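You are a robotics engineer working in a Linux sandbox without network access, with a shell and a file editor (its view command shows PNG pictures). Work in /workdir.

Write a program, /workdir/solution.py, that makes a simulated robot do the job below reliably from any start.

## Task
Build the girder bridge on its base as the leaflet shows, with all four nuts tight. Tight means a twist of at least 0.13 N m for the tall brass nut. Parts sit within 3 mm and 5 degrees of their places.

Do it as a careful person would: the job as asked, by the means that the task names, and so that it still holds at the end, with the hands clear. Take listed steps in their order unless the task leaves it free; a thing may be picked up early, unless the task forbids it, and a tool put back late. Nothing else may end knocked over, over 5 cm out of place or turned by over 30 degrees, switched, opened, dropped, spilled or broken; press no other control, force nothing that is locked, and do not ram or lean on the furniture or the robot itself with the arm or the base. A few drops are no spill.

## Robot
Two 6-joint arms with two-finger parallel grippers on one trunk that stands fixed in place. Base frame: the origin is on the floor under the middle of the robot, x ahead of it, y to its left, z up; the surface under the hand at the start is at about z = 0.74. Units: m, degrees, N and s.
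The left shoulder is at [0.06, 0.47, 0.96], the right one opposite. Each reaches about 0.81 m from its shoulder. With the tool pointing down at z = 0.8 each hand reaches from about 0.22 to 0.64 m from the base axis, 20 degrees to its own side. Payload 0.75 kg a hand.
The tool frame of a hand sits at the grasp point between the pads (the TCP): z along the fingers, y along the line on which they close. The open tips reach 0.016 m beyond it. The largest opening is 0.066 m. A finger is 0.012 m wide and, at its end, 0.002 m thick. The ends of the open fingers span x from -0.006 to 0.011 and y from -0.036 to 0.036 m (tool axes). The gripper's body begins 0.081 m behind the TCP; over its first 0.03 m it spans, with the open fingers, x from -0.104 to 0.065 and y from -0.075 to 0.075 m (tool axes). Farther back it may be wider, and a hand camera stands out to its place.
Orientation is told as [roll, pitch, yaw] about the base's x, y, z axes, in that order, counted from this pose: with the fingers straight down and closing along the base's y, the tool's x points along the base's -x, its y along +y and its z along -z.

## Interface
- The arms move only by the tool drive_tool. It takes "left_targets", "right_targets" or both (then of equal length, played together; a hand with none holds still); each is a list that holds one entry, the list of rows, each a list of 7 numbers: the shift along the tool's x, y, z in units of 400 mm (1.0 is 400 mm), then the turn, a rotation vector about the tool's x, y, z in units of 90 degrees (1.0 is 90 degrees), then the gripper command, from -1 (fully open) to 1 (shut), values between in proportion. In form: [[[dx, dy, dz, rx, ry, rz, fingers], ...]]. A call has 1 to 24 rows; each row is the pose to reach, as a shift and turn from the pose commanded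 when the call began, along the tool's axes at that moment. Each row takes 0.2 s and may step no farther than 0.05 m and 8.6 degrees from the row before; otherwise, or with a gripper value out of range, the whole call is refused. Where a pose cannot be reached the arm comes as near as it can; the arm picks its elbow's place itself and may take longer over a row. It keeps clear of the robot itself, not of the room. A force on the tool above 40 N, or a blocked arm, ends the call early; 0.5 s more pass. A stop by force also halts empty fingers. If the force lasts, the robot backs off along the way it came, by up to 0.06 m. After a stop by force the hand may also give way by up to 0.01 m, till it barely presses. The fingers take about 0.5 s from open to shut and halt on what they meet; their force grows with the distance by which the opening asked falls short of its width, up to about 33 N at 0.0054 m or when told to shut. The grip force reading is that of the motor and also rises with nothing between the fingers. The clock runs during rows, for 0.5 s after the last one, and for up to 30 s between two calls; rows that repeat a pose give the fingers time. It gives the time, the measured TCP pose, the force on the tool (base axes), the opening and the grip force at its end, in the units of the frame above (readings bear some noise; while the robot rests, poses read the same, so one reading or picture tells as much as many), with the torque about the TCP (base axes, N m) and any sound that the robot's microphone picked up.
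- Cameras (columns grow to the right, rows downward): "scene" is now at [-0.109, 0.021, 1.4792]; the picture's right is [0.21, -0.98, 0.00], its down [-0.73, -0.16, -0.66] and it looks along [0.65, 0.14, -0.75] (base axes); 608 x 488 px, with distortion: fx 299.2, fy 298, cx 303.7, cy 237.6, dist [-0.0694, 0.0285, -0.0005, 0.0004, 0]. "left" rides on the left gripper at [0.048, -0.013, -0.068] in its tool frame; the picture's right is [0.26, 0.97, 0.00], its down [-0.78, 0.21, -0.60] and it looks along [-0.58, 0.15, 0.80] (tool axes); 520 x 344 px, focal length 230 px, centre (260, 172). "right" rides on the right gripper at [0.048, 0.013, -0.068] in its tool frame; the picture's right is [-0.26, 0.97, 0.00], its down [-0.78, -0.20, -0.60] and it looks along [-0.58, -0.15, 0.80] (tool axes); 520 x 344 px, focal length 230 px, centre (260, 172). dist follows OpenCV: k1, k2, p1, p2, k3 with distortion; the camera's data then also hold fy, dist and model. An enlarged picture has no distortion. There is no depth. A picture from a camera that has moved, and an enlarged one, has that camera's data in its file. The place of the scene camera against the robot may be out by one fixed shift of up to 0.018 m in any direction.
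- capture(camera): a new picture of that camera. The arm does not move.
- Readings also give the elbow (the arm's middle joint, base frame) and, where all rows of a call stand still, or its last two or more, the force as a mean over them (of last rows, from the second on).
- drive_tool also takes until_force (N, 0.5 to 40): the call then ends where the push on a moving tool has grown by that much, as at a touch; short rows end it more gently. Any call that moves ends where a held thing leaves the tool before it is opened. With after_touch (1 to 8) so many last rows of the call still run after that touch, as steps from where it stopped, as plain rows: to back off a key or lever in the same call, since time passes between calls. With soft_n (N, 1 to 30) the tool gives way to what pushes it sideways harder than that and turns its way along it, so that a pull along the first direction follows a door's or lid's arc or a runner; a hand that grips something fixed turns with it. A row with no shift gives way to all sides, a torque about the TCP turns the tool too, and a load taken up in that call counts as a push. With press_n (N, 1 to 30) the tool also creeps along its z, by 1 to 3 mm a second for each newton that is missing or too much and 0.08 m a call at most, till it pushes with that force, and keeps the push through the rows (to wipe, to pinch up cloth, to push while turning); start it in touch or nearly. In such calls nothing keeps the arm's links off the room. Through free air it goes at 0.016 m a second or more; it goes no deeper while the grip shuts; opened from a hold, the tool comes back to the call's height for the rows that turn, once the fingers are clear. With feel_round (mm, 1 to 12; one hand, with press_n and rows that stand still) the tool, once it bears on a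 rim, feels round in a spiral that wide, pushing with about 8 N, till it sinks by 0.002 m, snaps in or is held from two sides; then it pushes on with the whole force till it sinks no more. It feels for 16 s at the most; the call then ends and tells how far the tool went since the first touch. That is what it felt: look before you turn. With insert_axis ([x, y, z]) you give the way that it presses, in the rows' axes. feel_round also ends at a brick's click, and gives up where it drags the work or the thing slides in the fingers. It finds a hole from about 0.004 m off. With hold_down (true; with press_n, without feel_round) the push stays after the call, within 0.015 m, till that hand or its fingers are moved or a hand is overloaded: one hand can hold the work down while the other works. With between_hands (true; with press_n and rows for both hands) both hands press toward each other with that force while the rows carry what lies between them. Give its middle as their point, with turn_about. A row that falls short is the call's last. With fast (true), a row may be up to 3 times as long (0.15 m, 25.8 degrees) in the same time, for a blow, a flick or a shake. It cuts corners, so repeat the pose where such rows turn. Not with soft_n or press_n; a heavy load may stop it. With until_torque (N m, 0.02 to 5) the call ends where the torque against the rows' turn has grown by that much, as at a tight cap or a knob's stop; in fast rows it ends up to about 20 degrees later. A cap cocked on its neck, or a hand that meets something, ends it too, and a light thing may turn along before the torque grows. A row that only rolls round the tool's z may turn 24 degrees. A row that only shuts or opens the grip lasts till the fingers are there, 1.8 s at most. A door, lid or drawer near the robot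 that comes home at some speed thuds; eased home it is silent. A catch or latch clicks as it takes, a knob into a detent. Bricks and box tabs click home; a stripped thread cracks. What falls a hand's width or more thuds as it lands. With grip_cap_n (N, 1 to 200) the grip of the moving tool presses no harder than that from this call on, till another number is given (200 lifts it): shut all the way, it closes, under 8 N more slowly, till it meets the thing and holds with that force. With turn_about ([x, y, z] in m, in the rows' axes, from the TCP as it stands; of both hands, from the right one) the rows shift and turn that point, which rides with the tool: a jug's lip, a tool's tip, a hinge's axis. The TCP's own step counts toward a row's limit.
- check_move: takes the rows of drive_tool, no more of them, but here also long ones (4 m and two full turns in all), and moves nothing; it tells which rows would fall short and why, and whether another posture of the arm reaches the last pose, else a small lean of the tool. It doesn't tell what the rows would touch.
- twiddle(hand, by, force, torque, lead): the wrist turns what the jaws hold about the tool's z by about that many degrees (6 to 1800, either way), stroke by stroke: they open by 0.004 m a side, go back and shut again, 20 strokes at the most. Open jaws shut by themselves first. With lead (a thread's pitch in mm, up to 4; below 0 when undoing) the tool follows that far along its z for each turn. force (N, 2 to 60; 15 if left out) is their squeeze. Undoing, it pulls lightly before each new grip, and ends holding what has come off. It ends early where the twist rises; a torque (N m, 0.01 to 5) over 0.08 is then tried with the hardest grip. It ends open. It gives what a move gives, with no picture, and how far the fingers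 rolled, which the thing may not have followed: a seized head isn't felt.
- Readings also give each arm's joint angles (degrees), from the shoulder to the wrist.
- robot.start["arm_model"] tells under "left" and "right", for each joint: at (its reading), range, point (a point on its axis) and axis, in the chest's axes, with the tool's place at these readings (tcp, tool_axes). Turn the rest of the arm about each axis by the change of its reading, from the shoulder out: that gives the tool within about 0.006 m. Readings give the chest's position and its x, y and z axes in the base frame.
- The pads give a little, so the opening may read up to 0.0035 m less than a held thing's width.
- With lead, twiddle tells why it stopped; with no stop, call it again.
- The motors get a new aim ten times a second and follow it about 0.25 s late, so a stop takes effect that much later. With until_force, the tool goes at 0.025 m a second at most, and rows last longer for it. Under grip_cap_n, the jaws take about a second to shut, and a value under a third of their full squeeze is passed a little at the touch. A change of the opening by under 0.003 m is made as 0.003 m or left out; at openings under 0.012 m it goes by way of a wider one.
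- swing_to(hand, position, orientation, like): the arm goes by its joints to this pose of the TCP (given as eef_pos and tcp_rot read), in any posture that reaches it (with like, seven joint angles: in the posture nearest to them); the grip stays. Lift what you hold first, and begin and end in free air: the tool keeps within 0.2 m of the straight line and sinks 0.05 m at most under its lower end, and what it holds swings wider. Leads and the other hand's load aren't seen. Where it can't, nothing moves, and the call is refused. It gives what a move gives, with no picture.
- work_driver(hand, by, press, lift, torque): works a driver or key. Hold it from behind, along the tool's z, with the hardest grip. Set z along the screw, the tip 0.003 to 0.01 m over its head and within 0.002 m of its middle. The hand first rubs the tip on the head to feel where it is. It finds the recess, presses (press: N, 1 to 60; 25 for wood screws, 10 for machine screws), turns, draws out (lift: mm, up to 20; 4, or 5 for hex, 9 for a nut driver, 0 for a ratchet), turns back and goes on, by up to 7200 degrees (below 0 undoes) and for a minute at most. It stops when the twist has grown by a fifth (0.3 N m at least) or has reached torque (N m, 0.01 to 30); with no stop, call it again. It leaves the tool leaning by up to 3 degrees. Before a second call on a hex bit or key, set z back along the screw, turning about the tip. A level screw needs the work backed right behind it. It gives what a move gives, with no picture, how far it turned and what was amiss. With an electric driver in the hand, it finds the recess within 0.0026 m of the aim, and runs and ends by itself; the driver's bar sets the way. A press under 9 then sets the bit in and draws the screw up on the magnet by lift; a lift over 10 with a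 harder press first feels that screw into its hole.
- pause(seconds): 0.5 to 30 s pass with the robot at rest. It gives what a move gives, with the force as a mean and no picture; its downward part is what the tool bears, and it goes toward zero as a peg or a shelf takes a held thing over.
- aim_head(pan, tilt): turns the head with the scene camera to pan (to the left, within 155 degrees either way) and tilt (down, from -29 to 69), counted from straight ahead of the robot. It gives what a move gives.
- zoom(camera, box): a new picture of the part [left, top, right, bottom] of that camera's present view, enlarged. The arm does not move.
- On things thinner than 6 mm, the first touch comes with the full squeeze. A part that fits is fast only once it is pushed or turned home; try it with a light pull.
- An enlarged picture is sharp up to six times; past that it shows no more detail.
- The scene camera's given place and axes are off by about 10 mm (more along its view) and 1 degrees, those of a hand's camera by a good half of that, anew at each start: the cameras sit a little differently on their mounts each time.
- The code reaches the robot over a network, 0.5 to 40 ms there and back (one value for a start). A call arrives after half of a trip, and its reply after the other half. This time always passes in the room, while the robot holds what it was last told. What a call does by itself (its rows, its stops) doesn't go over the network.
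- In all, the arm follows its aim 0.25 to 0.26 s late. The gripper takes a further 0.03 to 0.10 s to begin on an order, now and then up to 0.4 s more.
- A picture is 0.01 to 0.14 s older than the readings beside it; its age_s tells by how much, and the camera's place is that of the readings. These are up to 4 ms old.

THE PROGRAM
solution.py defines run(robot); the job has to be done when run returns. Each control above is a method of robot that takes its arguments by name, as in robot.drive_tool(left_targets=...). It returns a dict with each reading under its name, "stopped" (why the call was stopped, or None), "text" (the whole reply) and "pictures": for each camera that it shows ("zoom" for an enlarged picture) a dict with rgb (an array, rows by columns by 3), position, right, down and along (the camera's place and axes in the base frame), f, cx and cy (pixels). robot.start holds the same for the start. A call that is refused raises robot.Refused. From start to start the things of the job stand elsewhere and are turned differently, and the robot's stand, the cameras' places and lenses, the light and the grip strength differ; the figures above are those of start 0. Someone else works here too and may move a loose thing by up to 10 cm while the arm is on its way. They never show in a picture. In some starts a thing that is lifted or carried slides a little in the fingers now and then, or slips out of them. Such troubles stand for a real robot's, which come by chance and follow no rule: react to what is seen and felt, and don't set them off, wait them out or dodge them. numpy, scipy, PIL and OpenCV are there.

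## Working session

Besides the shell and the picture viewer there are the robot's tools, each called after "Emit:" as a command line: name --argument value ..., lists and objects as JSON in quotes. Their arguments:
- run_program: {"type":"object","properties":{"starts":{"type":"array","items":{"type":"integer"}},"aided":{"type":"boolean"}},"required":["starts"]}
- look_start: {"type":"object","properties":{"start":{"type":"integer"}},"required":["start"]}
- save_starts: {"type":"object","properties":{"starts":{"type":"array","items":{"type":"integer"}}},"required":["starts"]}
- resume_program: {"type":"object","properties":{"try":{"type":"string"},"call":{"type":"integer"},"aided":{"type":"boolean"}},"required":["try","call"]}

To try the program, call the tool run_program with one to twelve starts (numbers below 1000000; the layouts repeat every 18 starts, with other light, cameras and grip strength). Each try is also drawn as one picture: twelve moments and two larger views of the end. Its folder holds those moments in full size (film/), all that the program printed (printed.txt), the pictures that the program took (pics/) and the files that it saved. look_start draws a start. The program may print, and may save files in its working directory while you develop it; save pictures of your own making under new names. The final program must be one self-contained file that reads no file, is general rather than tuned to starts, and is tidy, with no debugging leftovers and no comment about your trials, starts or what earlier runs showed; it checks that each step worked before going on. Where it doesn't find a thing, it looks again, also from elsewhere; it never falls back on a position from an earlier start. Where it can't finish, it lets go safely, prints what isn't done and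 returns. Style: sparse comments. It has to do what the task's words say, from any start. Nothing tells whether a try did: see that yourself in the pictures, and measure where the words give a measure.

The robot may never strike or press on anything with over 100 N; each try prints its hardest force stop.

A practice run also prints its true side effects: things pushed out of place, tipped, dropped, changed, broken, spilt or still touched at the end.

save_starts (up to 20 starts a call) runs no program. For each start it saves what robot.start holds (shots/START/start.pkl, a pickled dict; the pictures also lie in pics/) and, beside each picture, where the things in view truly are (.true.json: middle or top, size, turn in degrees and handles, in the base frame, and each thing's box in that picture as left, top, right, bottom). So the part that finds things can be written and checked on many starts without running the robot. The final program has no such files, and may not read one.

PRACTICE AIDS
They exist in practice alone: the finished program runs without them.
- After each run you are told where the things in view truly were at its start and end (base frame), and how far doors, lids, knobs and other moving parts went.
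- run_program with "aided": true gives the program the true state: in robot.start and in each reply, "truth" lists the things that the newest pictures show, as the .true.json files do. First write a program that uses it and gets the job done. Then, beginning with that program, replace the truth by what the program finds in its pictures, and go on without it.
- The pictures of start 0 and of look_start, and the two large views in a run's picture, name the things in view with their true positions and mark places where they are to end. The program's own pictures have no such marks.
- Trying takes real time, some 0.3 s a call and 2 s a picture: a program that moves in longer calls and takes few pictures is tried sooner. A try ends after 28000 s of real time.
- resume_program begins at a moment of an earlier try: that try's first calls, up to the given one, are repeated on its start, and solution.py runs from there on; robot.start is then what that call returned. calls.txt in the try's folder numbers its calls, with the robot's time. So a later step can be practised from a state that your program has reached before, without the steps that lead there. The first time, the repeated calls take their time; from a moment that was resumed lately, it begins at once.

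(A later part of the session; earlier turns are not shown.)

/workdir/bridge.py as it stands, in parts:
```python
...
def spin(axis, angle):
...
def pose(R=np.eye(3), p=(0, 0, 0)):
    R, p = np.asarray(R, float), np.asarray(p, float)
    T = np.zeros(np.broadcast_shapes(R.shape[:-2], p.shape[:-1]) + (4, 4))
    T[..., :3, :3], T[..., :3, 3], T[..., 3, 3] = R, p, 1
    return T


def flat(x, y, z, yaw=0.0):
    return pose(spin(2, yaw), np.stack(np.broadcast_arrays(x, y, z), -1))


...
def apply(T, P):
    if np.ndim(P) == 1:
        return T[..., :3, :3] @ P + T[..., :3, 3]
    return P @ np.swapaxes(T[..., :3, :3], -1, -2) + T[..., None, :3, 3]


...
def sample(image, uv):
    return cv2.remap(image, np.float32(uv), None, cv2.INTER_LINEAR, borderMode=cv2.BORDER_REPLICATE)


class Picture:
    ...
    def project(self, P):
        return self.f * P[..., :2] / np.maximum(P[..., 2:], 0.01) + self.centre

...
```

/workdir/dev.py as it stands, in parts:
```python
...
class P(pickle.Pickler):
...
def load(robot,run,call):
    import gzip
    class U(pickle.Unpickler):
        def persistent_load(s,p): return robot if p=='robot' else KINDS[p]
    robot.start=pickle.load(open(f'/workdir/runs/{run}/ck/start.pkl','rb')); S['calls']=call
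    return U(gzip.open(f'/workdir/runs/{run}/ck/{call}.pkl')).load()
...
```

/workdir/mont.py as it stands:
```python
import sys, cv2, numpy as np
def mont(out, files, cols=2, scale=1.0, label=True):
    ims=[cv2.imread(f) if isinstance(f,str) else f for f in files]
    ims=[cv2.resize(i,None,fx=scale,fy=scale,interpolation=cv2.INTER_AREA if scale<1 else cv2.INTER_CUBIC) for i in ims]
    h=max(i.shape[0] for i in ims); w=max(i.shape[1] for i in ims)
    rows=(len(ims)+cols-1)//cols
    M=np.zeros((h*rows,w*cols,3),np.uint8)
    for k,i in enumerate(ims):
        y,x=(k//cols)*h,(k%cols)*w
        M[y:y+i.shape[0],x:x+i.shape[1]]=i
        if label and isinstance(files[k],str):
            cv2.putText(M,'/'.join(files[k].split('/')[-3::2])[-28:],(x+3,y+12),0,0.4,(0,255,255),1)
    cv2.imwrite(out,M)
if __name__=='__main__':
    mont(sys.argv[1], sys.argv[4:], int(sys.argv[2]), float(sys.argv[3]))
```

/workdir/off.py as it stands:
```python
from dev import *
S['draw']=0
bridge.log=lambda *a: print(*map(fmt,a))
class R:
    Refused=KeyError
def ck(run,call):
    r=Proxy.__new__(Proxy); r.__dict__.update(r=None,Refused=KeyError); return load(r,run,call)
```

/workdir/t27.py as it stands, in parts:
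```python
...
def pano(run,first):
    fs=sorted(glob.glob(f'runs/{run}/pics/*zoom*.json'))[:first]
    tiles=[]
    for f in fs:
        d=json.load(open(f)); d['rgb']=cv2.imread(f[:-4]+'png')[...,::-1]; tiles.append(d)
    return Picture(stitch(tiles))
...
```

```bash
cd /workdir && cat src/b_vision.py
```

```text
# ---------------------------------------------------------------- fitting solid models to pictures

# hue (degrees), its tolerance, least and most saturation, in white-balanced log-chroma
COLOURS = {'teal': (-154, 22, 0.22, 2.0), 'wood': (-6, 16, 0.2, 0.75), 'cream': (-12, 28, 0.085, 0.33),
           'green': (-96, 24, 0.14, 2.0), 'blue': (172, 18, 0.25, 2.0), 'red': (34, 16, 0.3, 2.0),
           'yellow': (-23, 13, 0.5, 3.0), 'brass': (-15, 14, 0.27, 1.0), 'grey': None}
NAMES = list(COLOURS)
GREY = NAMES.index('grey')
OPPONENT = (np.array([[1, 0, -1], [1, -2, 1]]) / np.sqrt([[2], [6]])).T.astype(np.float32)


def box(x, y, z):
    x, y = [v if np.ndim(v) else (-v / 2, v / 2) for v in (x, y)]
    return np.array([(i, j, k) for i in x for j in y for k in z], float)


def lathe(rings, at=(0, 0), n=24):
    """Vertices of a turned solid from (diameter, height) rings; n = 6 gives a hexagon by its width across flats."""
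    grow = 2 / np.sqrt(3) if n == 6 else 1 + (np.pi / n) ** 2 / 4
    return np.array([(at[0] + grow * d / 2 * np.cos(t), at[1] + grow * d / 2 * np.sin(t), z)
                     for d, z in rings for t in np.arange(n) * 2 * np.pi / n])


class Shape:
    """Convex solids (vertices in mm, colour) with holes (solid, x, y, z0, z1, diameter), cut into short edges."""

    def __init__(self, solids, holes=(), step=2.0):
        rows, planes, self.first = [], [], []
        for i, (V, _) in enumerate(solids):
            hull = ConvexHull(V)
            eq = hull.equations
            self.first.append(sum(map(len, planes)))
            planes.append(np.unique(eq.round(6), axis=0))
            for f, (tri, near) in enumerate(zip(hull.simplices, hull.neighbors)):
                for j, g in enumerate(near):
                    bend = eq[f, :3] @ eq[g, :3]
                    if g > f and bend < 0.9999:
                        a, b = V[np.delete(tri, j)]
                        n = int(np.linalg.norm(b - a) / step) + 1
                        rows += [(*(a + (b - a) * (k + 0.5) / n), *(b - a) / n, *eq[f, :3], *eq[g, :3], 0, bend < 0.8, i)
                                 for k in range(n)]
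        for i, x, y, z0, z1, d in holes:
            for t in np.arange(12) * np.pi / 6:
                c, s = np.cos(t), np.sin(t)
                rows += [(x + c * d / 2, y + s * d / 2, z, -s * d / 4, c * d / 4, 0, 0, 0, way, -c, -s, 0,
                          (z1 - z0) / d, z1 - z0 > d, i) for z, way in ((z0, -1), (z1, 1))]
        E = np.array(rows, float)
        self.at, self.along, self.n1, self.n2 = E[:, :3] * MM, E[:, 3:6] * MM, E[:, 6:9], E[:, 9:12]
        self.depth, self.crease, self.owner = E[:, 12], E[:, 13] > 0, E[:, 14].astype(int)
        self.solids = [(V * MM, NAMES.index(colour)) for V, colour in solids]
        self.colour = np.array([colour for _, colour in self.solids])[self.owner]
        self.lot = np.arange(len(E)) * 0.6180339887 % 1
        self.planes = (np.vstack(planes) * [1, 1, 1, MM]).astype(np.float32)
        self.low, self.high = self.at.min(0), self.at.max(0)
        self.middle, self.radius = (self.low + self.high) / 2, np.linalg.norm(self.high - self.low) / 2
        self.corners = box(*zip(self.low, self.high))
        rim = self.at[self.depth == 0]
        self.skin = rim[np.unique((rim / (6 * MM)).round(), axis=0, return_index=True)[1]]

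    def hides(self, P, eye, margin):
        """For each point and solid: does the solid stand between the point and the eye?"""
        N, d = self.planes[:, :3].T, self.planes[:, 3] - np.float32(margin)
        a, b = P.astype(np.float32) @ N + d, eye.astype(np.float32) @ N + d
        with np.errstate(divide='ignore', invalid='ignore'):
            t = a / (a - b)
        enter = np.maximum.reduceat(np.where(a > 0, np.where(b > 0, 2, t), 0), self.first, axis=1)
        leave = np.minimum.reduceat(np.where(b > 0, t, 1), self.first, axis=1)
        return enter < leave


def sample(image, uv):
    return cv2.remap(image, np.float32(uv), None, cv2.INTER_LINEAR, borderMode=cv2.BORDER_REPLICATE)


class Picture:
    """An undistorted picture; `told` is the camera's pose as the robot gives it, `grey` the tint of the table."""

    def __init__(self, data, grey=None):
        self.f, self.centre = data['f'], np.array([data['cx'], data['cy']]) - 0.5
        U, _, V = np.linalg.svd(np.array([data['right'], data['down'], data['along']]).T)
        self.told = pose(U @ V, data['position'])
        self.rgb = cv2.GaussianBlur(np.asarray(data['rgb'], np.float32), (0, 0), 0.7)
        self.size = np.array(self.rgb.shape[1::-1])
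        tint = np.log(self.rgb + 8) @ OPPONENT
        if grey is None:
            pale = tint[::3, ::3][self.rgb[::3, ::3].mean(2) > 55]
            grey = np.zeros(2)
            for width in (0.25, 0.1, 0.05):
                near = pale[np.linalg.norm(pale - grey, axis=1) < width]
                grey = np.median(near, 0) if len(near) > 50 else grey
        self.grey = grey
        tint -= np.float32(grey)
        self.hue, self.sat = np.degrees(np.arctan2(tint[..., 1], tint[..., 0])), np.hypot(tint[..., 0], tint[..., 1])
        self.maps = {}

    def likeness(self, colour):
        if colour not in self.maps:
            if colour == GREY:
                m = np.clip((0.22 - self.sat) / 0.1, 0, 1)
            else:
                hue, tolerance, least, most = COLOURS[NAMES[colour]]
                m = 1 / (1 + np.square(np.square(((self.hue - hue + 180) % 360 - 180) / tolerance)))
                m *= np.clip((self.sat / least - 0.6) / 0.8, 0, 1) * np.clip((1.2 - self.sat / most) / 0.4, 0, 1)
                if NAMES[colour] == 'cream':  # overexposure washes it out
                    m = np.maximum(m, np.clip((self.rgb[..., :2].max(2) - 240) / 10, 0, 1) * self.likeness(GREY))
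            self.maps[colour] = m.astype(np.float32)
        return self.maps[colour]

    def project(self, P):
        return self.f * P[..., :2] / np.maximum(P[..., 2:], 0.01) + self.centre

    def ground(self, cam, uv, height):
        """Where the rays through these pixels meet a level plane."""
        ray = np.concatenate([(np.asarray(uv) - self.centre) / self.f, np.ones(np.shape(uv)[:-1] + (1,))], -1) @ cam[:3, :3].T
        return cam[:3, 3] + ray * (height - cam[2, 3]) / np.minimum(ray[..., 2:], -0.05)

    def edges(self, uv, normal, colour, outline, reach):
        """The three likeliest edges along each normal: offsets (px) and scores."""
        grid = uv[:, None] + np.arange(-reach - 4, reach + 5)[:, None] * normal[:, None]
        side = normal[:, None, ::-1] * [1.3, -1.3]
        rgb = sum(sample(self.rgb, grid + k * side) for k in (-1, 0, 1)) / 3
        d = rgb[:, 2:] - rgb[:, :-2]
        slope = np.sqrt(d.mean(2) ** 2 + 2 * ((d @ OPPONENT) ** 2).sum(2))
        like = np.zeros(grid.shape[:2], np.float32)
        for c in np.unique(colour):
            like[colour == c] = sample(self.likeness(c), grid[colour == c])
        g, before, after = slope[:, 3:-3], slope[:, 2:-4], slope[:, 4:-2]
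        inner, outer = np.maximum(like[:, 2:-6], like[:, 1:-7]), np.minimum(like[:, 6:-2], like[:, 7:-1])
        strength = g / (g + 0.12 * rgb[:, 4:-4].mean(2) + 2)
        score = strength * inner * np.where((outline & (colour != GREY))[:, None], 1 - 0.8 * outer, 0.5)
        score *= (g >= before) & (g > after) & (strength > 0.2)
        best = np.argsort(-score, 1)[:, :3]
        g, before, after, score = (np.take_along_axis(v, best, 1) for v in (g, before, after, score))
        return best - reach + np.clip((after - before) / (2 * (2 * g - before - after) + 1e-6), -0.5, 0.5), score


def stitch(tiles):
    """One picture from enlargements of the same view."""
    f = tiles[0]['f']
    spans = np.array([(np.array([(0, 0), t['rgb'].shape[1::-1]]) - [t['cx'], t['cy']]) * f / t['f'] for t in tiles])
    low = spans[:, 0].min(0)
    size = tuple(np.ceil(spans[:, 1].max(0) - low).astype(int))
    total = np.zeros(size[::-1] + (4,), np.float32)
    for tile, span in zip(tiles, spans):
        k = f / tile['f']
        weight = np.outer(*[np.minimum(np.arange(n) + 1, n - np.arange(n)).clip(0, 20) for n in tile['rgb'].shape[:2]])[..., None]
        total += cv2.warpAffine(np.float32(np.dstack([tile['rgb'] * weight, weight])), np.c_[k * np.eye(2), span[0] - low + (k - 1) / 2], size)
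    return dict(tiles[0], rgb=total[..., :3] / np.maximum(total[..., 3:], 1e-6), cx=-low[0], cy=-low[1])


def chain(poses, links):
    T = np.eye(4)
    for link in links:
        T = T @ (poses[link] if isinstance(link, str) else link)
    return T


def visible(pic, cam, shape, T, screens, holes=True, spacing=5.0):
    """Edge samples of a shape that the camera should see: index, pixel, outward normal, whether on the outline."""
    M = inv(cam) @ T
    eye = inv(M)[:3, 3]
    v = eye - shape.at
    far = np.linalg.norm(v, axis=1)
    a, b = (shape.n1 * v).sum(1) / far, (shape.n2 * v).sum(1) / far
    outline = (a * b < 0) & ((a > 0) | (-a * b >= shape.depth * (1 - a * a)))
    i = np.flatnonzero(outline | (shape.crease & (a > 0.15) & (b > 0.15)) if holes else outline & (shape.depth == 0))
    P = apply(M, shape.at[i])
    uv = pic.project(P)
    t = pic.project(P + 0.01 * shape.along[i] @ M[:3, :3].T) - uv
    keep = (P[:, 2] > 0.02) & np.all((uv > 4) & (uv < pic.size - 5), 1) & (shape.lot[i] * spacing < 100 * np.linalg.norm(t, axis=1))
    i, P, uv, t = i[keep], P[keep], uv[keep], t[keep]
    hidden = shape.hides(shape.at[i], eye, -0.1 * MM)
    hidden[np.arange(len(i)), shape.owner[i]] = False
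    keep = ~hidden.any(1)
    X = apply(T, shape.at[i])
    sight = X - cam[:3, 3]
    sight /= np.linalg.norm(sight, axis=1, keepdims=True)
    for other, To, margin in screens:
        if To is not T:
            c = apply(To, other.middle) - cam[:3, 3]
            k = np.flatnonzero(keep & (c @ c - (sight @ c) ** 2 < (other.radius + 0.01) ** 2))
            if len(k):
                back = inv(To)
                keep[k] = ~other.hides(apply(back, X[k]), apply(back, cam[:3, 3]), margin).any(1)
    i, P, uv, t = i[keep], P[keep], uv[keep], t[keep]
    normal = t[:, ::-1] * [1, -1] / np.linalg.norm(t, axis=1, keepdims=True)
    out = pic.project(P + 1e-4 * (shape.n1[i] + shape.n2[i]) @ M[:3, :3].T) - uv
    return i, uv, normal * np.where((out * normal).sum(1) < 0, -1, 1)[:, None], outline[i]


Fit = namedtuple('Fit', 'poses spread share merit')


def fit(views, bodies, screens, poses, free, search):
    """Moves the free poses till the bodies' edges lie on the pictures' edges.

    A chain is a list of poses and of names in `poses`. views: (picture, chain); bodies: {name: (shape, chain)};
    screens: (shape, chain, margin), which only hide; free: {name: its prior's sigmas or covariance}; search: radii (mm), coarse to fine.
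    Gives the poses, their covariances, the share of the outline that was found for each body and for all (None), and the net count of edges found.
    """
    start, poses = poses, dict(poses)
    slot = {name: slice(6 * k, 6 * k + 6) for k, name in enumerate(free)}
    free = {name: spread if spread.ndim == 2 else np.diag(spread ** 2) for name, spread in free.items()}
    prior = np.linalg.inv(block_diag(*free.values()))
    for radius in search:
        placed = {name: chain(poses, links) for name, (_, links) in bodies.items()}
        blinds = [(shape, chain(poses, links), margin) for shape, links, margin in screens]
        blinds += [(bodies[name][0], T, -0.1 * MM) for name, T in placed.items()]
        blocks = []
        for pic, mount in views:
            cam = chain(poses, mount)
            for n, (name, (shape, links)) in enumerate(bodies.items()):
                i, uv, normal, outline = visible(pic, cam, shape, placed[name], blinds, radius < 3.5)
                if len(i) < 3:
                    continue
                X = apply(placed[name], shape.at[i])
                P = apply(inv(cam), X)
                reach = int(np.clip(pic.f * radius * MM / np.median(P[:, 2]), 3, 60))
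                found, score = pic.edges(uv, normal, shape.colour[i], outline, reach)
                pull = np.c_[normal, -(normal * P[:, :2]).sum(1) / P[:, 2]] * (pic.f / P[:, 2:]) @ cam[:3, :3].T
                J = np.zeros((len(i), len(prior)))
                for sign, path in ((1, links), (-1, mount)):
                    for k, link in enumerate(path):
                        if isinstance(link, str) and link in slot:
                            W = chain(poses, path[:k + 1])
                            J[:, slot[link]] += sign * np.c_[pull @ W[:3, :3], np.cross(X - W[:3, 3], pull) @ W[:3, :3]]
                coloured = outline & (shape.colour[i] != GREY) & (shape.depth[i] < 1)
                telling = coloured if coloured.sum() > 12 else outline
                blocks.append((J, found, score, np.full(len(i), reach), np.full(len(i), 1 / (1 + len(i) / 60)), np.where(telling, n, -1)))
        if not blocks:
            return Fit(poses, free, dict.fromkeys([None, *bodies], 0.0), 0.0)
        J, found, score, reach, share, owner = (np.concatenate(v) for v in zip(*blocks))
        drift = np.concatenate([offset(inv(start[name]) @ poses[name]) for name in free])
        step = np.zeros(len(prior))
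        for shrink in (0.6, 0.6, 0.45, 0.35, 0.25, 0.2, 0.15, 0.15):
            width = np.maximum(reach * shrink, 0.7)[:, None]
            w = score * np.exp(-0.5 * ((found - (J @ step)[:, None]) / width) ** 2)
            w /= w.sum(1, keepdims=True) + 0.15
            w *= share[:, None] / (0.7 * width) ** 2
            H = (J.T * w.sum(1)) @ J + prior
            step = np.linalg.solve(H, J.T @ (w * found).sum(1) - prior @ drift)
        for name in free:
            poses[name] = poses[name] @ nudge(step[slot[name]])
    hit = ((np.abs(found - (J @ step)[:, None]) < np.maximum(1.5, 0.35 * reach)[:, None]) & (score > 0.05)).any(1)
    C = np.linalg.inv(H)
    counted = {None: owner >= 0, **{name: owner == n for n, name in enumerate(bodies)}}
    return Fit(poses, {name: C[slot[name], slot[name]] for name in free},
               {name: hit[k].sum() / max(k.sum(), 12) for name, k in counted.items()}, hit.sum() - 0.5 * (~hit).sum())


def paint(pic, cam, bodies, scale=1.0, whole=False):
    """Colour labels (-1 for none) of (shape, pose) bodies as the camera would see them, and the label image's corner."""
    solids = sorted(((apply(T, V), colour) for shape, T in bodies for V, colour in shape.solids), key=lambda s: s[0][:, 2].max())
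    back = inv(cam)
    outlines = [((pic.project(apply(back, V)) + 0.5) * scale - 0.5, colour) for V, colour in solids if apply(back, V)[:, 2].min() > 0.005]
    corner, size = np.zeros(2, int), np.round(pic.size * scale).astype(int)
    if not whole and outlines:
        uv = np.vstack([uv for uv, _ in outlines]).clip(-size, 2 * size)
        corner = np.floor(uv.min(0)).astype(int) - 5
        size = np.ceil(uv.max(0)).astype(int) + 6 - corner
    labels = np.full(size[::-1], -1, np.int16)
    for uv, colour in outlines:
        cv2.fillConvexPoly(labels, cv2.convexHull(np.int32((uv - corner).clip(-3e4, 3e4) * 16)), colour, cv2.LINE_8, 4)
    return labels, corner


def match(pic, cam, bodies, guesses, known, slack):
    """Slides the bodies' silhouette about each guessed pose, by up to `slack`; gives the best score and pose.

    `known` marks the pixels that other things are known to cover.
    """
    middle = apply(guesses[0] @ bodies[0][1], bodies[0][0].middle)
    per_metre = pic.f / max(apply(inv(cam), middle)[2], 0.03)
    scale = min(1.0, 40 / (per_metre * bodies[0][0].radius), 1000 / per_metre)
    pad = int(slack * per_metre * scale) + 1
    span = int(1.6 * bodies[0][0].radius * per_metre * scale) + pad + 8
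    origin = ((pic.project(apply(inv(cam), middle)) + 0.5) * scale).astype(int) - span
    warp = np.c_[scale * np.eye(2), (scale - 1) / 2 - origin]
    covered = cv2.warpAffine(known, warp, (2 * span, 2 * span), borderValue=1).astype(np.float32)
    colours = {colour for shape, _ in bodies for _, colour in shape.solids} - {GREY}
    like = {c: cv2.warpAffine(pic.likeness(c), warp, (2 * span, 2 * span)) * (1 - covered) for c in colours | {GREY}}
    strange = np.maximum(1 - covered - like[GREY], sum(like[c] for c in colours))
    best = (-1.0, guesses[0])
    for T in guesses:
        labels, corner = paint(pic, cam, [(shape, T @ at) for shape, at in bodies], scale)
        inside = (labels >= 0) & (labels != GREY)
        ring = cv2.dilate(np.uint8(inside), np.ones((11, 11))) > cv2.dilate(np.uint8(labels >= 0), np.ones((3, 3)))
        u, v = corner - origin - pad
        window = np.s_[v:v + labels.shape[0] + 2 * pad, u:u + labels.shape[1] + 2 * pad]
        if min(u, v) < 0 or max(window[0].stop, window[1].stop) > 2 * span or not inside.any():
            continue

        def total(image, template):
            return cv2.matchTemplate(image[window], np.float32(template), cv2.TM_CCORR)

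        score = sum(total(like[c], labels == c) for c in colours) / (inside.sum() - 0.75 * total(covered, inside))
        score -= 0.7 * total(strange, ring) / ring.sum()
        _, top, _, at = cv2.minMaxLoc(score)
        if top > best[0]:
            here = apply(T @ bodies[0][1], bodies[0][0].middle)
            there = pic.ground(cam, pic.project(apply(inv(cam), here)) + (np.array(at) - pad) / scale, here[2])
            best = (top, pose(p=there - here) @ T)
    return best
```

```bash
cd /workdir && cat t28.py t27.py t26.py; python -c "
import json,glob
f=glob.glob('shots/3/pics/*scene.true.json')[0]
d=json.load(open(f))
print(type(d))
for e in (d if isinstance(d,list) else d.get('things',d))[:40]:
    print(str(e)[:230])
" | grep -iv 'pier\|nut\|tie' | head -20
```

```text
from off import *
from mont import mont
ims=[]
for s in range(18):
    st=pickle.load(open(f'shots/{s}/start.pkl','rb')); d=st['pictures']['scene']
    K=np.array([[d['f'],0,d['cx']],[0,d.get('fy',d['f']),d['cy']],[0,0,1]]); K2=np.array([[d['f']*2,0,d['cx']*2],[0,d['f']*2,d['cy']*2],[0,0,1]])
    m=cv2.initUndistortRectifyMap(K,np.array(d['dist']),None,K2,(1216,976),cv2.CV_32F); im=cv2.remap(np.asarray(d['rgb']),*m,cv2.INTER_CUBIC)
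    pic=Picture(dict(d,rgb=im,f=d['f']*2,cx=d['cx']*2,cy=d['cy']*2)); cam=pic.told
    tr=json.load(open([f'shots/{s}/pics/'+f for f in os.listdir(f'shots/{s}/pics') if 'scene.true' in f][0]))
    tr=tr if isinstance(tr,list) else tr.get('things',tr)
    b=[t for t in tr if 'bridge base' in t['name']][0]['middle']
    # search card pose: x,y,yaw,lean,w,h by edge contrast
    g=cv2.GaussianBlur(pic.rgb.min(2),(0,0),1.2)
    def edges(p):
        x,y,yaw,a,w,h=p; T=flat(x,y,TABLE+0.004,yaw)@pose(spin(1,a)); t=np.linspace(.03,.97,40)
        c=np.array([(0,w/2,0),(0,-w/2,0),(0,-w/2,h),(0,w/2,h)]); uv=pic.project(apply(inv(cam)@T,c)); return uv
    def score(p):
        uv=edges(p); t=np.linspace(.03,.97,40)[:,None]; S_=0
        for i in range(4):
            a,b_=uv[i],uv[(i+1)%4]; n=(b_-a)[::-1]*[1,-1]; n/=np.linalg.norm(n); P=(a+t*(b_-a))[None]
            S_+=np.clip(sample(g,P+2*n)-sample(g,P-2*n),-10,25).mean()
        return -S_
    from scipy.optimize import differential_evolution as de
    r=de(score,[(b[0]+.1,b[0]+.22),(b[1]-.12,b[1]+.1),(-.15,.15),(0,.5),(.26,.36),(.2,.4)],seed=1,maxiter=120,popsize=14,tol=1e-3,polish=False)
    print(s,round(r.fun),((r.x[:2]-b[:2])*1e3).round(),(r.x[2:4]/DEG).round(1),(r.x[4:]*1e3).round(),b[:2])
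    if s<3: cv2.polylines(im,[np.int32(edges(r.x))],True,(255,0,255),1); ims.append(im[:600,300:1000,::-1])
mont('v/a.png',ims,3,.6)
from off import *
import glob
def pano(run,first):
    fs=sorted(glob.glob(f'runs/{run}/pics/*zoom*.json'))[:first]
    tiles=[]
    for f in fs:
        d=json.load(open(f)); d['rgb']=cv2.imread(f[:-4]+'png')[...,::-1]; tiles.append(d)
    return Picture(stitch(tiles))
if __name__=='__main__':
    pic=pano('034_start2',8); print(pic.size); cv2.imwrite('v/a.png',cv2.resize(np.uint8(pic.rgb.clip(0,255))[...,::-1],None,fx=.7,fy=.7,interpolation=cv2.INTER_AREA))
from off import *
from mont import mont
def top(room):
    h=((room.clutter<=0).sum(2)*8).astype(np.float32)
    im=cv2.applyColorMap(np.uint8(np.clip(h/300*255,0,255)),cv2.COLORMAP_TURBO); im[h==0]=230
    im=cv2.resize(im,None,fx=2,fy=2,interpolation=0)
    for t in room.things():
        for p in apply(t.at,t.kind.shape.skin): cv2.circle(im,(int((p[1]-AREA[0,1])/CELL*2),int((p[0]-AREA[0,0])/CELL*2)),1,(0,0,0),-1)
    return im
if __name__=='__main__':
  job=ck('034_start6',380); room=job.room; pl=job.planner
  m=pl.to_seat(room.loose(GIRDER),job.open_seats(GIRDER)); print(describe(m)); arm=m.arm
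  arm.held=m.part; arm.grip=inv(GIRDER.grips[m.grip]); arm.reply=dict(arm.reply,left_grip_width=0.031)
  q0=arm.joints(up(0.025)@m.pick.at@GIRDER.grips[m.grip]); q1=arm.joints(up(0.084)@m.put.at@GIRDER.grips[m.grip])
  print(q0/DEG,q1/DEG)
  e=arm.climb(q0,16),arm.climb(q1,16); im=top(room)
  for i,j in ((3,0),(5,2),(8,5),(12,9),(15,12)):
    T=arm.tool(np.linspace(e[0][i],e[1][j],21)); b=arm.balls(T)
    print(i,T[0,:3,3]*1e3,'things',room.gap(b,[m.part],clutter=False).min()*1e3,'clutter',room.clutter_gap(b).min(1)[::4]*1e3)
    if i==5:
        for p in b[::4,2*len(SKIN):2*len(SKIN)+len(BODY)].reshape(-1,4): cv2.circle(im,(int((p[1]-AREA[0,1])/CELL*2),int((p[0]-AREA[0,0])/CELL*2)),int(p[3]/CELL*2),(255,0,255),1)
  mont('v/a.png',[im[::-1,::-1].copy(),top(ck('034_start2',217).room)[::-1,::-1].copy()],2,1.2)
<class 'dict'>
{'name': 'bridge base', 'centre': [0.519, -0.295, 0.798], 'size': [0.27, 0.116, 0.117], 'yaw': -88.0, 'tilt': 0, 'foot_top_z': [0.74, 0.857], 'box': [271, 131, 360, 197]}
{'name': 'green cross girder', 'centre': [0.565, -0.099, 0.75], 'size': [0.102, 0.032, 0.021], 'yaw': -173.0, 'tilt': 0, 'foot_top_z': [0.74, 0.761], 'box': [244, 165, 266, 191]}
{'name': 'green cross girder', 'centre': [0.604, 0.057, 0.75], 'size': [0.102, 0.032, 0.021], 'yaw': -3.0, 'tilt': 0, 'foot_top_z': [0.74, 0.761], 'box': [199, 171, 214, 197]}
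{'name': 'blue bridge deck', 'centre': [0.413, -0.275, 0.746], 'size': [0.241, 0.051, 0.012], 'yaw': -90.0, 'tilt': 0, 'foot_top_z': [0.74, 0.752], 'box': [282, 181, 357, 215]}
{'name': 'red side truss', 'centre': [0.356, -0.275, 0.77], 'size': [0.217, 0.016, 0.061], 'yaw': -87.0, 'tilt': 0, 'foot_top_z': [0.74, 0.801], 'box': [295, 189, 363, 221]}
{'name': 'red side truss', 'centre': [0.318, -0.253, 0.77], 'size': [0.217, 0.016, 0.061], 'yaw': -91.0, 'tilt': 0, 'foot_top_z': [0.74, 0.801], 'box': [291, 202, 363, 236]}
```

```bash
cd /workdir && sed -i "s/\['middle'\]/['centre']/" t28.py && time python t28.py
```

```text
0 -68 [184.  50.] [ 5.6 22.7] [302. 300.] [0.528, -0.025]
1 -80 [173.  89.] [-0.9 28.5] [298. 315.] [0.543, -0.115]
2 -78 [159.  11.] [1.5 7.9] [306. 321.] [0.53, 0.003]
3 -68 [191. -58.] [ 7.2 11.6] [336. 308.] [0.519, -0.295]
4 -76 [151.  82.] [-0.9 27.1] [351. 311.] [0.526, -0.085]
5 -68 [193.  60.] [-4.  24.1] [320. 302.] [0.528, -0.025]
6 -71 [177. -14.] [ 4.9 28.6] [309. 309.] [0.528, 0.075]
7 -73 [165.  42.] [-5.6 22.3] [336. 297.] [0.565, -0.08]
8 -79 [214.  40.] [ 1.7 28.2] [350. 312.] [0.528, -0.025]
9 -79 [187. -42.] [-4.6 27.9] [308. 309.] [0.522, -0.067]
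10 -70 [205. -15.] [ 8.5 16. ] [264. 295.] [0.564, 0.068]
11 -70 [126. -34.] [-8.6  6.6] [283. 314.] [0.528, 0.025]
12 -76 [181.  92.] [ 1.  20.6] [311. 315.] [0.546, -0.087]
13 -70 [179. -53.] [-4.  28.6] [331. 311.] [0.518, 0.025]
14 -55 [205.  55.] [ 1.4 21.5] [326. 236.] [0.574, 0.043]
15 -81 [194.  73.] [-2.4 19.4] [323. 314.] [0.529, -0.224]
16 -79 [169. -56.] [ 4.5 28.3] [327. 300.] [0.578, 0.025]
17 -81 [204.  20.] [6.7 1.1] [301. 339.] [0.532, -0.069]
real	0m27.973s
user	0m27.271s
sys	0m0.295s
```

View /workdir/v/a.png

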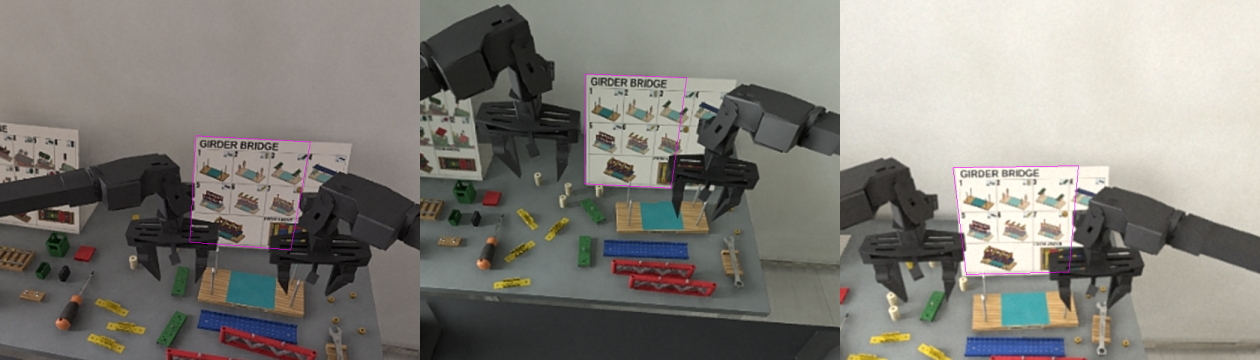

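```bash
cd /workdir && python -c "
import json,glob
f=glob.glob('shots/6/pics/*scene.true.json')[0]
d=json.load(open(f))
print(d.keys())
print([t['name'] for t in d['things']])
"; ls runs/034_start6 runs/034_start6/film; grep -n -i 'leaflet\|card' runs/034_start6/*.txt | head
```

```text
dict_keys(['time_s', 'things'])
['bridge base', 'cream pier', 'cream pier', 'cream pier', 'cream pier', 'green cross girder', 'green cross girder', 'blue bridge deck', 'red side truss', 'red side truss', 'yellow top tie', 'yellow top tie', 'yellow top tie', 'yellow top tie', 'tall brass nut', 'tall brass nut']
runs/034_start6:
calls.txt
ck
film
film.png
log.txt
o
p
pics
printed.txt
solution.py

runs/034_start6/film:
00_0s.png
01_33s.png
02_67s.png
03_96s.png
04_126s.png
05_187s.png
06_232s.png
07_325s.png
08_403s.png
09_509s.png
10_705s.png
11_749s.png
```

```bash
cd /workdir && cat > t29.py <<'E'
from off import *
from t27 import pano
from mont import mont
from scipy.optimize import differential_evolution as de
ims=[]
for s in range(1,9):
    run=f'034_start{s}'
    calls=sorted(int(f[:-4]) for f in os.listdir(f'runs/{run}/ck') if f[0].isdigit())
    job=ck(run,calls[0]); cam=job.scene.cam; b=job.room.base.at[:3,3]
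    import glob
    n=0
    for l in open(f'runs/{run}/calls.txt'):
        if 'zoom' in l: n+=1
        elif n: break
    pic=pano(run,n)
    g=cv2.GaussianBlur(pic.rgb.min(2),(0,0),1.5)
    def edges(p):
        x,y,yaw,a,w,h=p; T=flat(x,y,TABLE+0.002,yaw)@pose(spin(1,a))
        c=np.array([(0,w/2,0),(0,-w/2,0),(0,-w/2,h),(0,w/2,h)]); return pic.project(apply(inv(cam)@T,c))
    def score(p):
        uv=edges(p); t=np.linspace(.03,.97,40)[:,None]; S_=0
        for i in (0,1,3):
            a,b_=uv[i],uv[(i+1)%4]; n=(b_-a)[::-1]*[1,-1]; n/=np.linalg.norm(n); P=(a+t*(b_-a))[None]
            ok=(P[...,1]>3)
            S_+=(np.clip(sample(g,P+3*n)-sample(g,P-3*n),-10,25)*ok).mean()
        return -S_
    r=de(score,[(b[0]+.1,b[0]+.22),(b[1]-.08,b[1]+.08),(-.15,.15),(0,.5),(.34,.46),(.29,.3)],seed=1,maxiter=150,popsize=14,tol=1e-3,polish=False)
    print(s,round(r.fun),((r.x[:2]-b[:2])*1e3).round(),(r.x[2:4]/DEG).round(1),(r.x[4:]*1e3).round(),b[:2]*1e3,pic.size)
    im=np.uint8(pic.rgb.clip(0,255))[...,::-1].copy(); cv2.polylines(im,[np.int32(edges(r.x))],True,(255,0,255),2)
    if s in(3,6,8,2): ims.append(im)
mont('v/a.png',ims,2,.42)
E
python t29.py
```

```text
1 -44 [139.  30.] [ 0.6 28.2] [423. 294.] [ 543.5 -134.4] [1962  721]
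2 -46 [142. -26.] [ 1.7 28.6] [420. 290.] [530.4  -8.9] [2051  650]
3 -55 [189. -17.] [ 6.2 28.6] [418. 290.] [ 514.3 -296.5] [1844 1113]
4 -52 [154.  48.] [-3.3 28.4] [422. 292.] [512.9 -80.4] [1931  817]
5 -58 [176.   7.] [-0.4 19.7] [414. 290.] [545.6 -23. ] [1873 1089]
6 -59 [167.  32.] [ 6.  28.6] [420. 290.] [520.9  85.2] [1870 1251]
7 -54 [174.  -3.] [-4.1 28.4] [418. 290.] [560.8 -76.4] [2155  912]
8 -52 [170. -17.] [ 4.4 27.1] [416. 290.] [531.7 -22.4] [1987  976]
```

View /workdir/v/a.png

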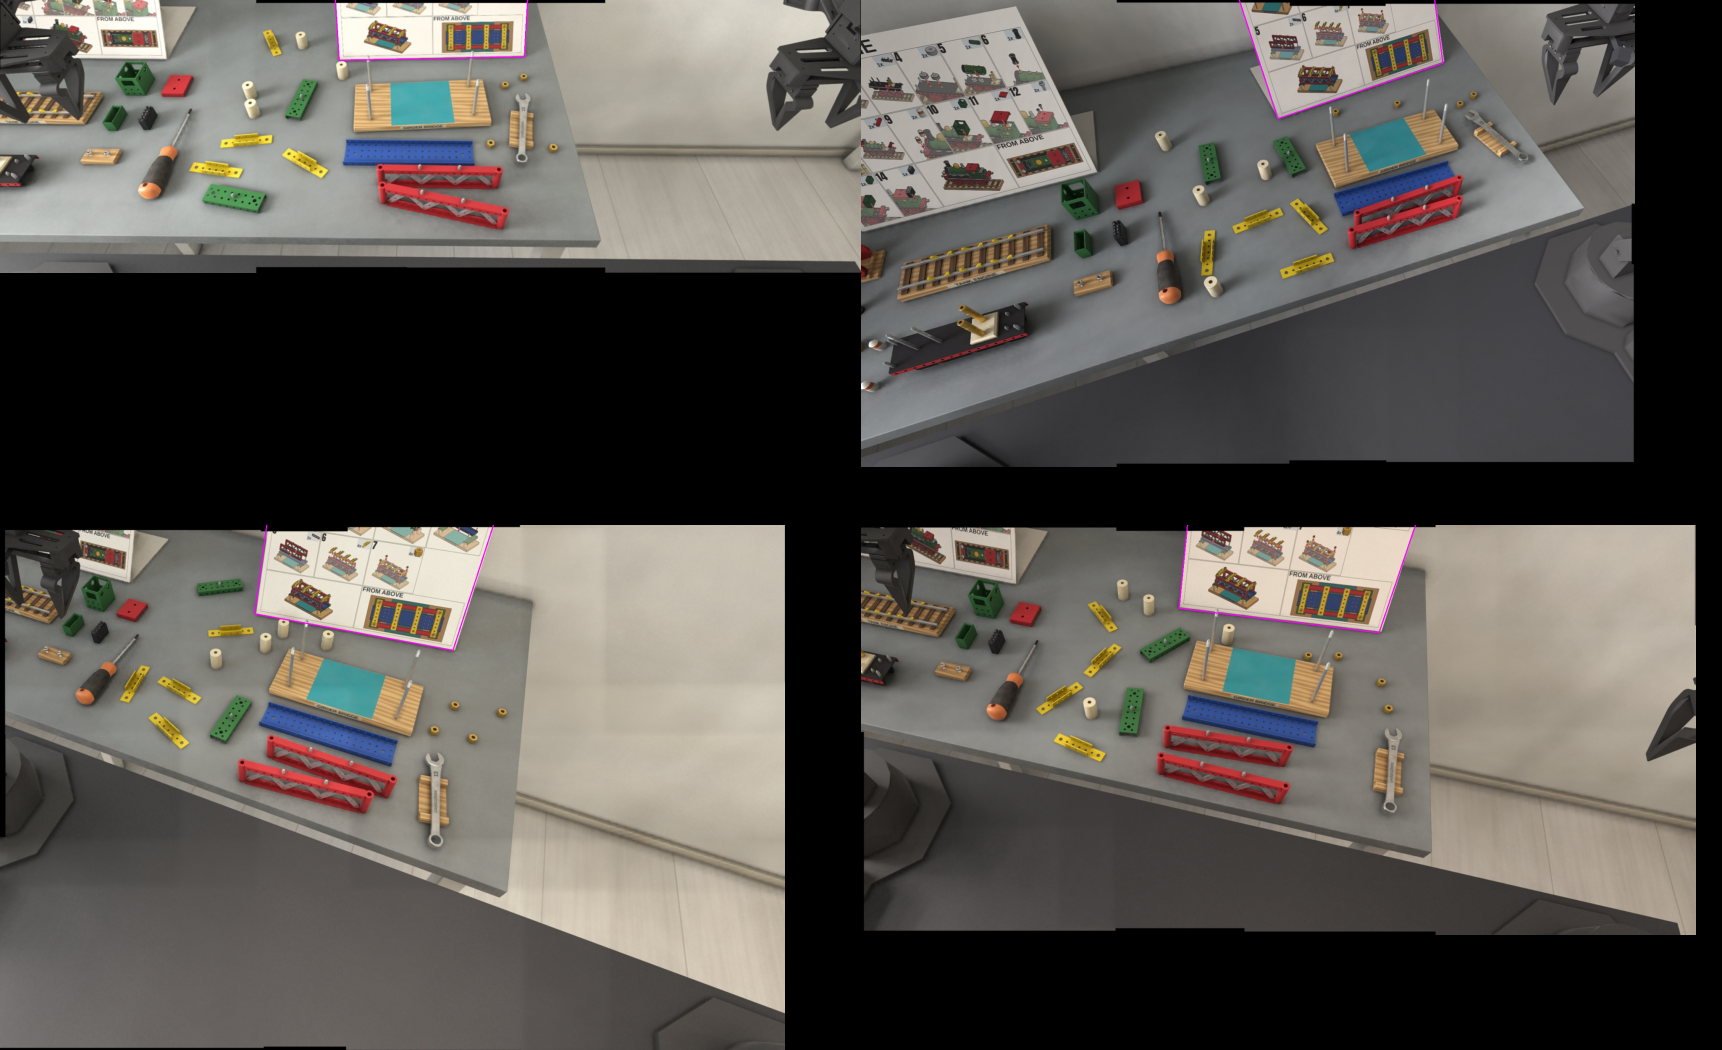

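```bash
cd /workdir && grep -v ' align ' runs/034_start1/log.txt | sed -n 1,75p | cut -c1-190 | sed 's/  */ /g'
```

```text
[10 4s o0] survey [ 543.5 -134.4] -85.86 missing [0, 0, 0, 0, 0, 0]
[10 4s o0] CHECKPOINT cpu 4.51
[41 55s o0] calibrated [0.3, -0.5, -0.4, -3.4, -0.8, 0.7] [ 9.3 -10.3 -0. 0.4 0.5 -2.1] [-2.4 3. -2.4 -0.8 0.2 0.1] missing [0, 0, 0, 0, 0, 0]
[41 55s o0] CHECKPOINT cpu 6.18
[77 118s o0] calibrated [-0.3, -0.2, -0.1, 2.5, -0.2, 0.5] [ -7.5 -10.3 0.8 0.1 0.3 -1.8] [-4.7 -2.8 -2.7 -0.1 -0.8 -0.2] missing [0, 0, 0, 0, 0, 0]
[77 118s o0] CHECKPOINT cpu 7.87
[77 118s o0] MOVE pier l lean -22 pad [-2.3 0. 20.3] c 0.9=0.0+0.2 drop 0 [673.4 263.3]->[498.2 -35.8 755.6] SEAT
[81 130s o1] locate pier 1.00 [ 1.5 0.6 1.4 0. -0.1 -0. ]
[83 133s o1] down [ 3.5 -0.2 -1.3 -0.1 0.3 0.1] [-3.6 0.8 -0.2]
[84 134s o1] width 19.20 22.00 33.70
[87 136s o2] inspect 0 0.98 94.00 [ 0.4 -0. -0.1 0.5 -0.1 -0.5] hand [ 1.1 -0.5 0.7 -0. 0. 0. ] 19.20
[93 144s o3] base 4 0.89 [-0. 0.3 0. 0. 0. -0. ] hand [-1.1 0.2 0.4 -0.1 0.2 0.1]
[93 144s o4] inspect 0 0.98 98.50 [ 0.1 -0.1 -0.2 -0.1 0. 0. ] hand [-0.1 -0. -0. 0. 0. -0. ] 19.20
[94 147s o4] over False 2.18 -2.62 0.30 [-1.5 1.6] [0.2, -0.5, -0.2, 0.0, -0.2, -0.2] 43.71
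[95 150s o4] over False 0.81 -0.68 0.26 [-0.8 0. ] [0.2, -0.4, -0.6, 0.2, 0.1, -0.3] 43.02
[98 150s o5] base 4 0.87 [-0. -0.3 0. 0. 0. -0. ] hand [-0.6 -0.4 0.8 -0.2 0.1 0.1]
[98 150s o6] inspect 0 0.98 87.50 [ 0. 0. 0. -0.1 -0. -0. ] hand [-0.5 0.2 -0.2 0. 0.1 -0. ] 19.20
[98 150s o6] over True 0.49 -1.01 0.26 [-0.4 0.3] [0.2, -0.4, -0.6, 0.2, 0.1, -0.3] 42.99
[100 153s o6] sink -1.69 -1.26 [2.7, -3.4, 1.6]
[103 153s o7] base 4 0.90 [ 0.1 -0.1 0. 0. 0. -0. ] hand [-0.7 -0.5 0.7 -0.3 0. 0.1]
[103 153s o8] inspect 0 0.98 79.50 [-0.1 -0. 0.2 -0. 0.1 -0. ] hand [-0.6 0.4 -0.3 0.1 0.2 0. ] 19.20
[103 153s o8] in 0.13 -12.91 88.09 0.48
[109 162s o8] sink 0.70 1.62 [-4.9, 5.8, 3.8]
[112 162s o9] base 4 0.87 [0. 0.1 0. 0. 0. 0. ] hand [-0.9 -0.3 0.3 0. 0.3 0. ]
[112 162s o10] inspect 0 1.00 61.00 [-0. 0. -0. -0.1 -0. 0.2] hand [0. 0. 0. 0. 0. 0.] 19.20
[112 162s o10] in 0.40 -100.50 0.50 0.19
[117 165s o11] base 4 0.88 [-0. -0. 0. 0. 0. -0.] hand [-0.9 -0.1 0.8 -0.1 0.2 0. ]
[117 165s o12] check 0.99 [ 0.4 0.1 0.2 0.1 0.2 -0. ]
[117 165s o12] CHECKPOINT cpu 9.88
[117 165s o12] MOVE pier l lean -38 pad [-2. 0. 21.1] c 2.0=0.1+0.0 drop 0 [635.1 61.4]->[574.1 -30.4 755.6] SEAT
[121 175s o13] locate pier 0.99 [ 0.2 0.2 0.9 0. -0. 0. ]
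[123 178s o14] locate pier 1.00 [ 0. 0.3 -0.2 0. -0. -0. ]
[125 181s o15] locate pier 1.00 [-0.1 -0. 0.2 0. -0. -0. ]
[127 184s o15] down [ 2.4 -1.3 -0.6 0.3 0.7 -0. ] [-2.3 0.7 -1. ]
[128 185s o15] width 20.30 22.00 32.60
[131 187s o16] inspect 0 1.00 100.00 [-0.4 -0.2 0.2 0.4 -0.1 -0.3] hand [ 0.4 -0.5 0.3 0. 0. -0. ] 20.30
[136 191s o17] base 4 0.86 [ 0.2 0. -0. -0. 0. -0. ] hand [ 0. -0.1 -1. -0.2 0.2 -0.1]
[136 191s o18] inspect 0 0.97 94.50 [-0.2 -0.1 0.3 -0. 0.2 -0. ] hand [-0.1 0. 0.8 0.1 -0. 0. ] 20.00
[137 194s o18] over False 2.09 -3.13 0.55 [-1.5 -1.5] [0.2, -0.5, -0.2, 0.0, -0.2, -0.2] 43.73
[138 197s o18] over False 0.98 -0.02 0.13 [ 0.7 -0.7] [0.1, -0.6, -0.3, 0.1, -0.4, -0.0] 43.55
[141 197s o19] base 4 0.85 [-0. 0.3 -0. -0. 0. -0. ] hand [ 1.1 0.2 -0. -0.1 -0.1 -0.1]
[141 197s o20] inspect 0 0.97 93.50 [-0. -0. -0. -0.1 -0. -0.2] hand [-0.8 0.1 0.2 0.1 0.1 0. ] 20.00
[141 197s o20] over True 0.82 -0.62 0.39 [ 0.8 -0.2] [0.1, -0.6, -0.3, 0.1, -0.4, -0.0] 43.62
[142 199s o20] sink 0.35 0.21 [0.3, -0.6, 3.7]
[145 199s o21] base 4 0.84 [-0.1 -0.2 -0. -0. 0. 0. ] hand [ 0.9 0. 0.5 -0.1 -0.1 -0.1]
[145 199s o22] inspect 0 0.96 99.00 [-0. 0. -0.4 0.1 3.3 0.2] hand [-0.5 0.1 -0.2 0. 0.1 -0. ] 20.00
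[145 199s o22] in 0.87 -11.01 89.99 2.97
[150 207s o22] !! drive_tool stopped in row 4 (left hand): the held thing left the tool; the commanded pose is now the measured one ['stopped in row 4 (left hand): the held thing left the to
[150 207s o22] TROUBLE the left arm was stopped: stopped in row 4 (left hand): the held thing left the tool; the commanded pose is now the measured one bridge.py", line 960, in shift
[150 207s o22] CHECKPOINT cpu 11.38
[164 217s o22] survey [ 547.5 -142.4] -88.56 missing [1, 0, 0, 0, 0, 0]
[164 217s o22] CHECKPOINT cpu 15.54
[164 217s o22] MOVE pier l lean -45 pad [-1.8 0. 21.5] c 3.4=0.4+0.2 drop 0 [580.1 169.2]->[583.1 -39.9 755.6] SEAT
[167 228s o23] locate pier 1.00 [ 1.2 0.2 0.7 -0.2 -0.1 0. ]
[169 231s o24] locate pier 0.99 [-0. -0. 0.1 -0.2 -0.1 0. ]
[171 234s o25] locate pier 0.99 [-0.1 -0.1 -0.1 -0.2 -0.1 0. ]
[173 237s o25] down [ 2.6 2.4 3.4 -0.4 -0.2 0.4] [-1.2 2. -4.2]
[174 238s o25] width 20.80 22.00 33.20
[177 240s o26] inspect 0 1.00 80.00 [ 0.1 -0.2 -0.7 1.1 0.9 -1.4] hand [0. 0. 0. 0. 0. 0.] 20.80
[183 248s o27] base 4 0.88 [ 0. 0.1 -0. -0. 0. -0. ] hand [ 0.1 0. -0.4 -0.2 0.1 -0.1]
[183 248s o28] inspect 0 1.00 103.50 [-0. -0.1 0.4 -0.4 -0.7 1. ] hand [-0.2 0. 0.5 0. -0. 0. ] 20.80
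[184 251s o28] over False 3.74 -5.40 0.63 [-1.8 -3.3] [0.2, -0.5, -0.2, 0.0, -0.2, -0.2] 49.80
[185 254s o28] over False 3.47 -0.92 0.16 [ 0.7 -3.4] [-0.0, -0.5, -0.7, 0.2, -0.0, -0.2] 49.00
[186 257s o28] over False 0.69 -0.48 0.16 [-0.7 -0.2] [-0.2, -0.6, -0.7, 0.2, -0.1, -0.2] 49.12
[189 257s o29] base 4 0.86 [-0.1 -0.2 -0. -0. 0. 0. ] hand [ 1. -0.1 -0.2 -0.1 -0. -0.1]
[189 257s o30] inspect 0 1.00 100.00 [-0. -0. -0.1 0. 0.3 0.6] hand [-0.6 0.1 0.3 0.1 0.1 0. ] 20.80
[189 257s o30] over True 0.56 -0.71 0.49 [-0.4 0.3] [-0.2, -0.6, -0.7, 0.2, -0.1, -0.2] 49.08
[191 261s o30] sink -2.46 1.36 [3.2, -3.2, 3.4]
[194 261s o31] base 4 0.85 [ 0. 0.3 -0. -0. 0. -0. ] hand [ 1.1 0.1 -0.3 -0.2 -0. -0.2]
[194 261s o48] inspect 16 0.90 90.50 [-0.1 0.2 0.4 -0.1 6.4 -0.6] hand [-0.5 0.1 0.2 0. 0. 0. ] 20.80
[194 261s o48] in 1.51 -13.66 87.34 6.23
[196 266s o48] over False 1.74 0.33 0.34 [ 0.1 -1.7] [-0.2, -0.6, -0.7, 0.2, -0.1, -0.2] 57.92
[197 269s o48] over False 0.33 -1.74 0.29 [-0.1 0.3] [-0.2, -0.6, -0.4, 0.5, -0.5, -0.6] 57.92
[200 269s o49] base 4 0.88 [-0.9 -0.5 -0. -0. 0. 0.4] hand [ 0.6 -0.1 -0.2 -0.1 0. -0.1]
[200 269s o50] inspect 0 0.96 114.00 [ 0.4 -0.2 -1.3 0. -1.1 0.5] hand [-0.5 0.1 0.7 0.1 0. 0.1] 20.80
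```

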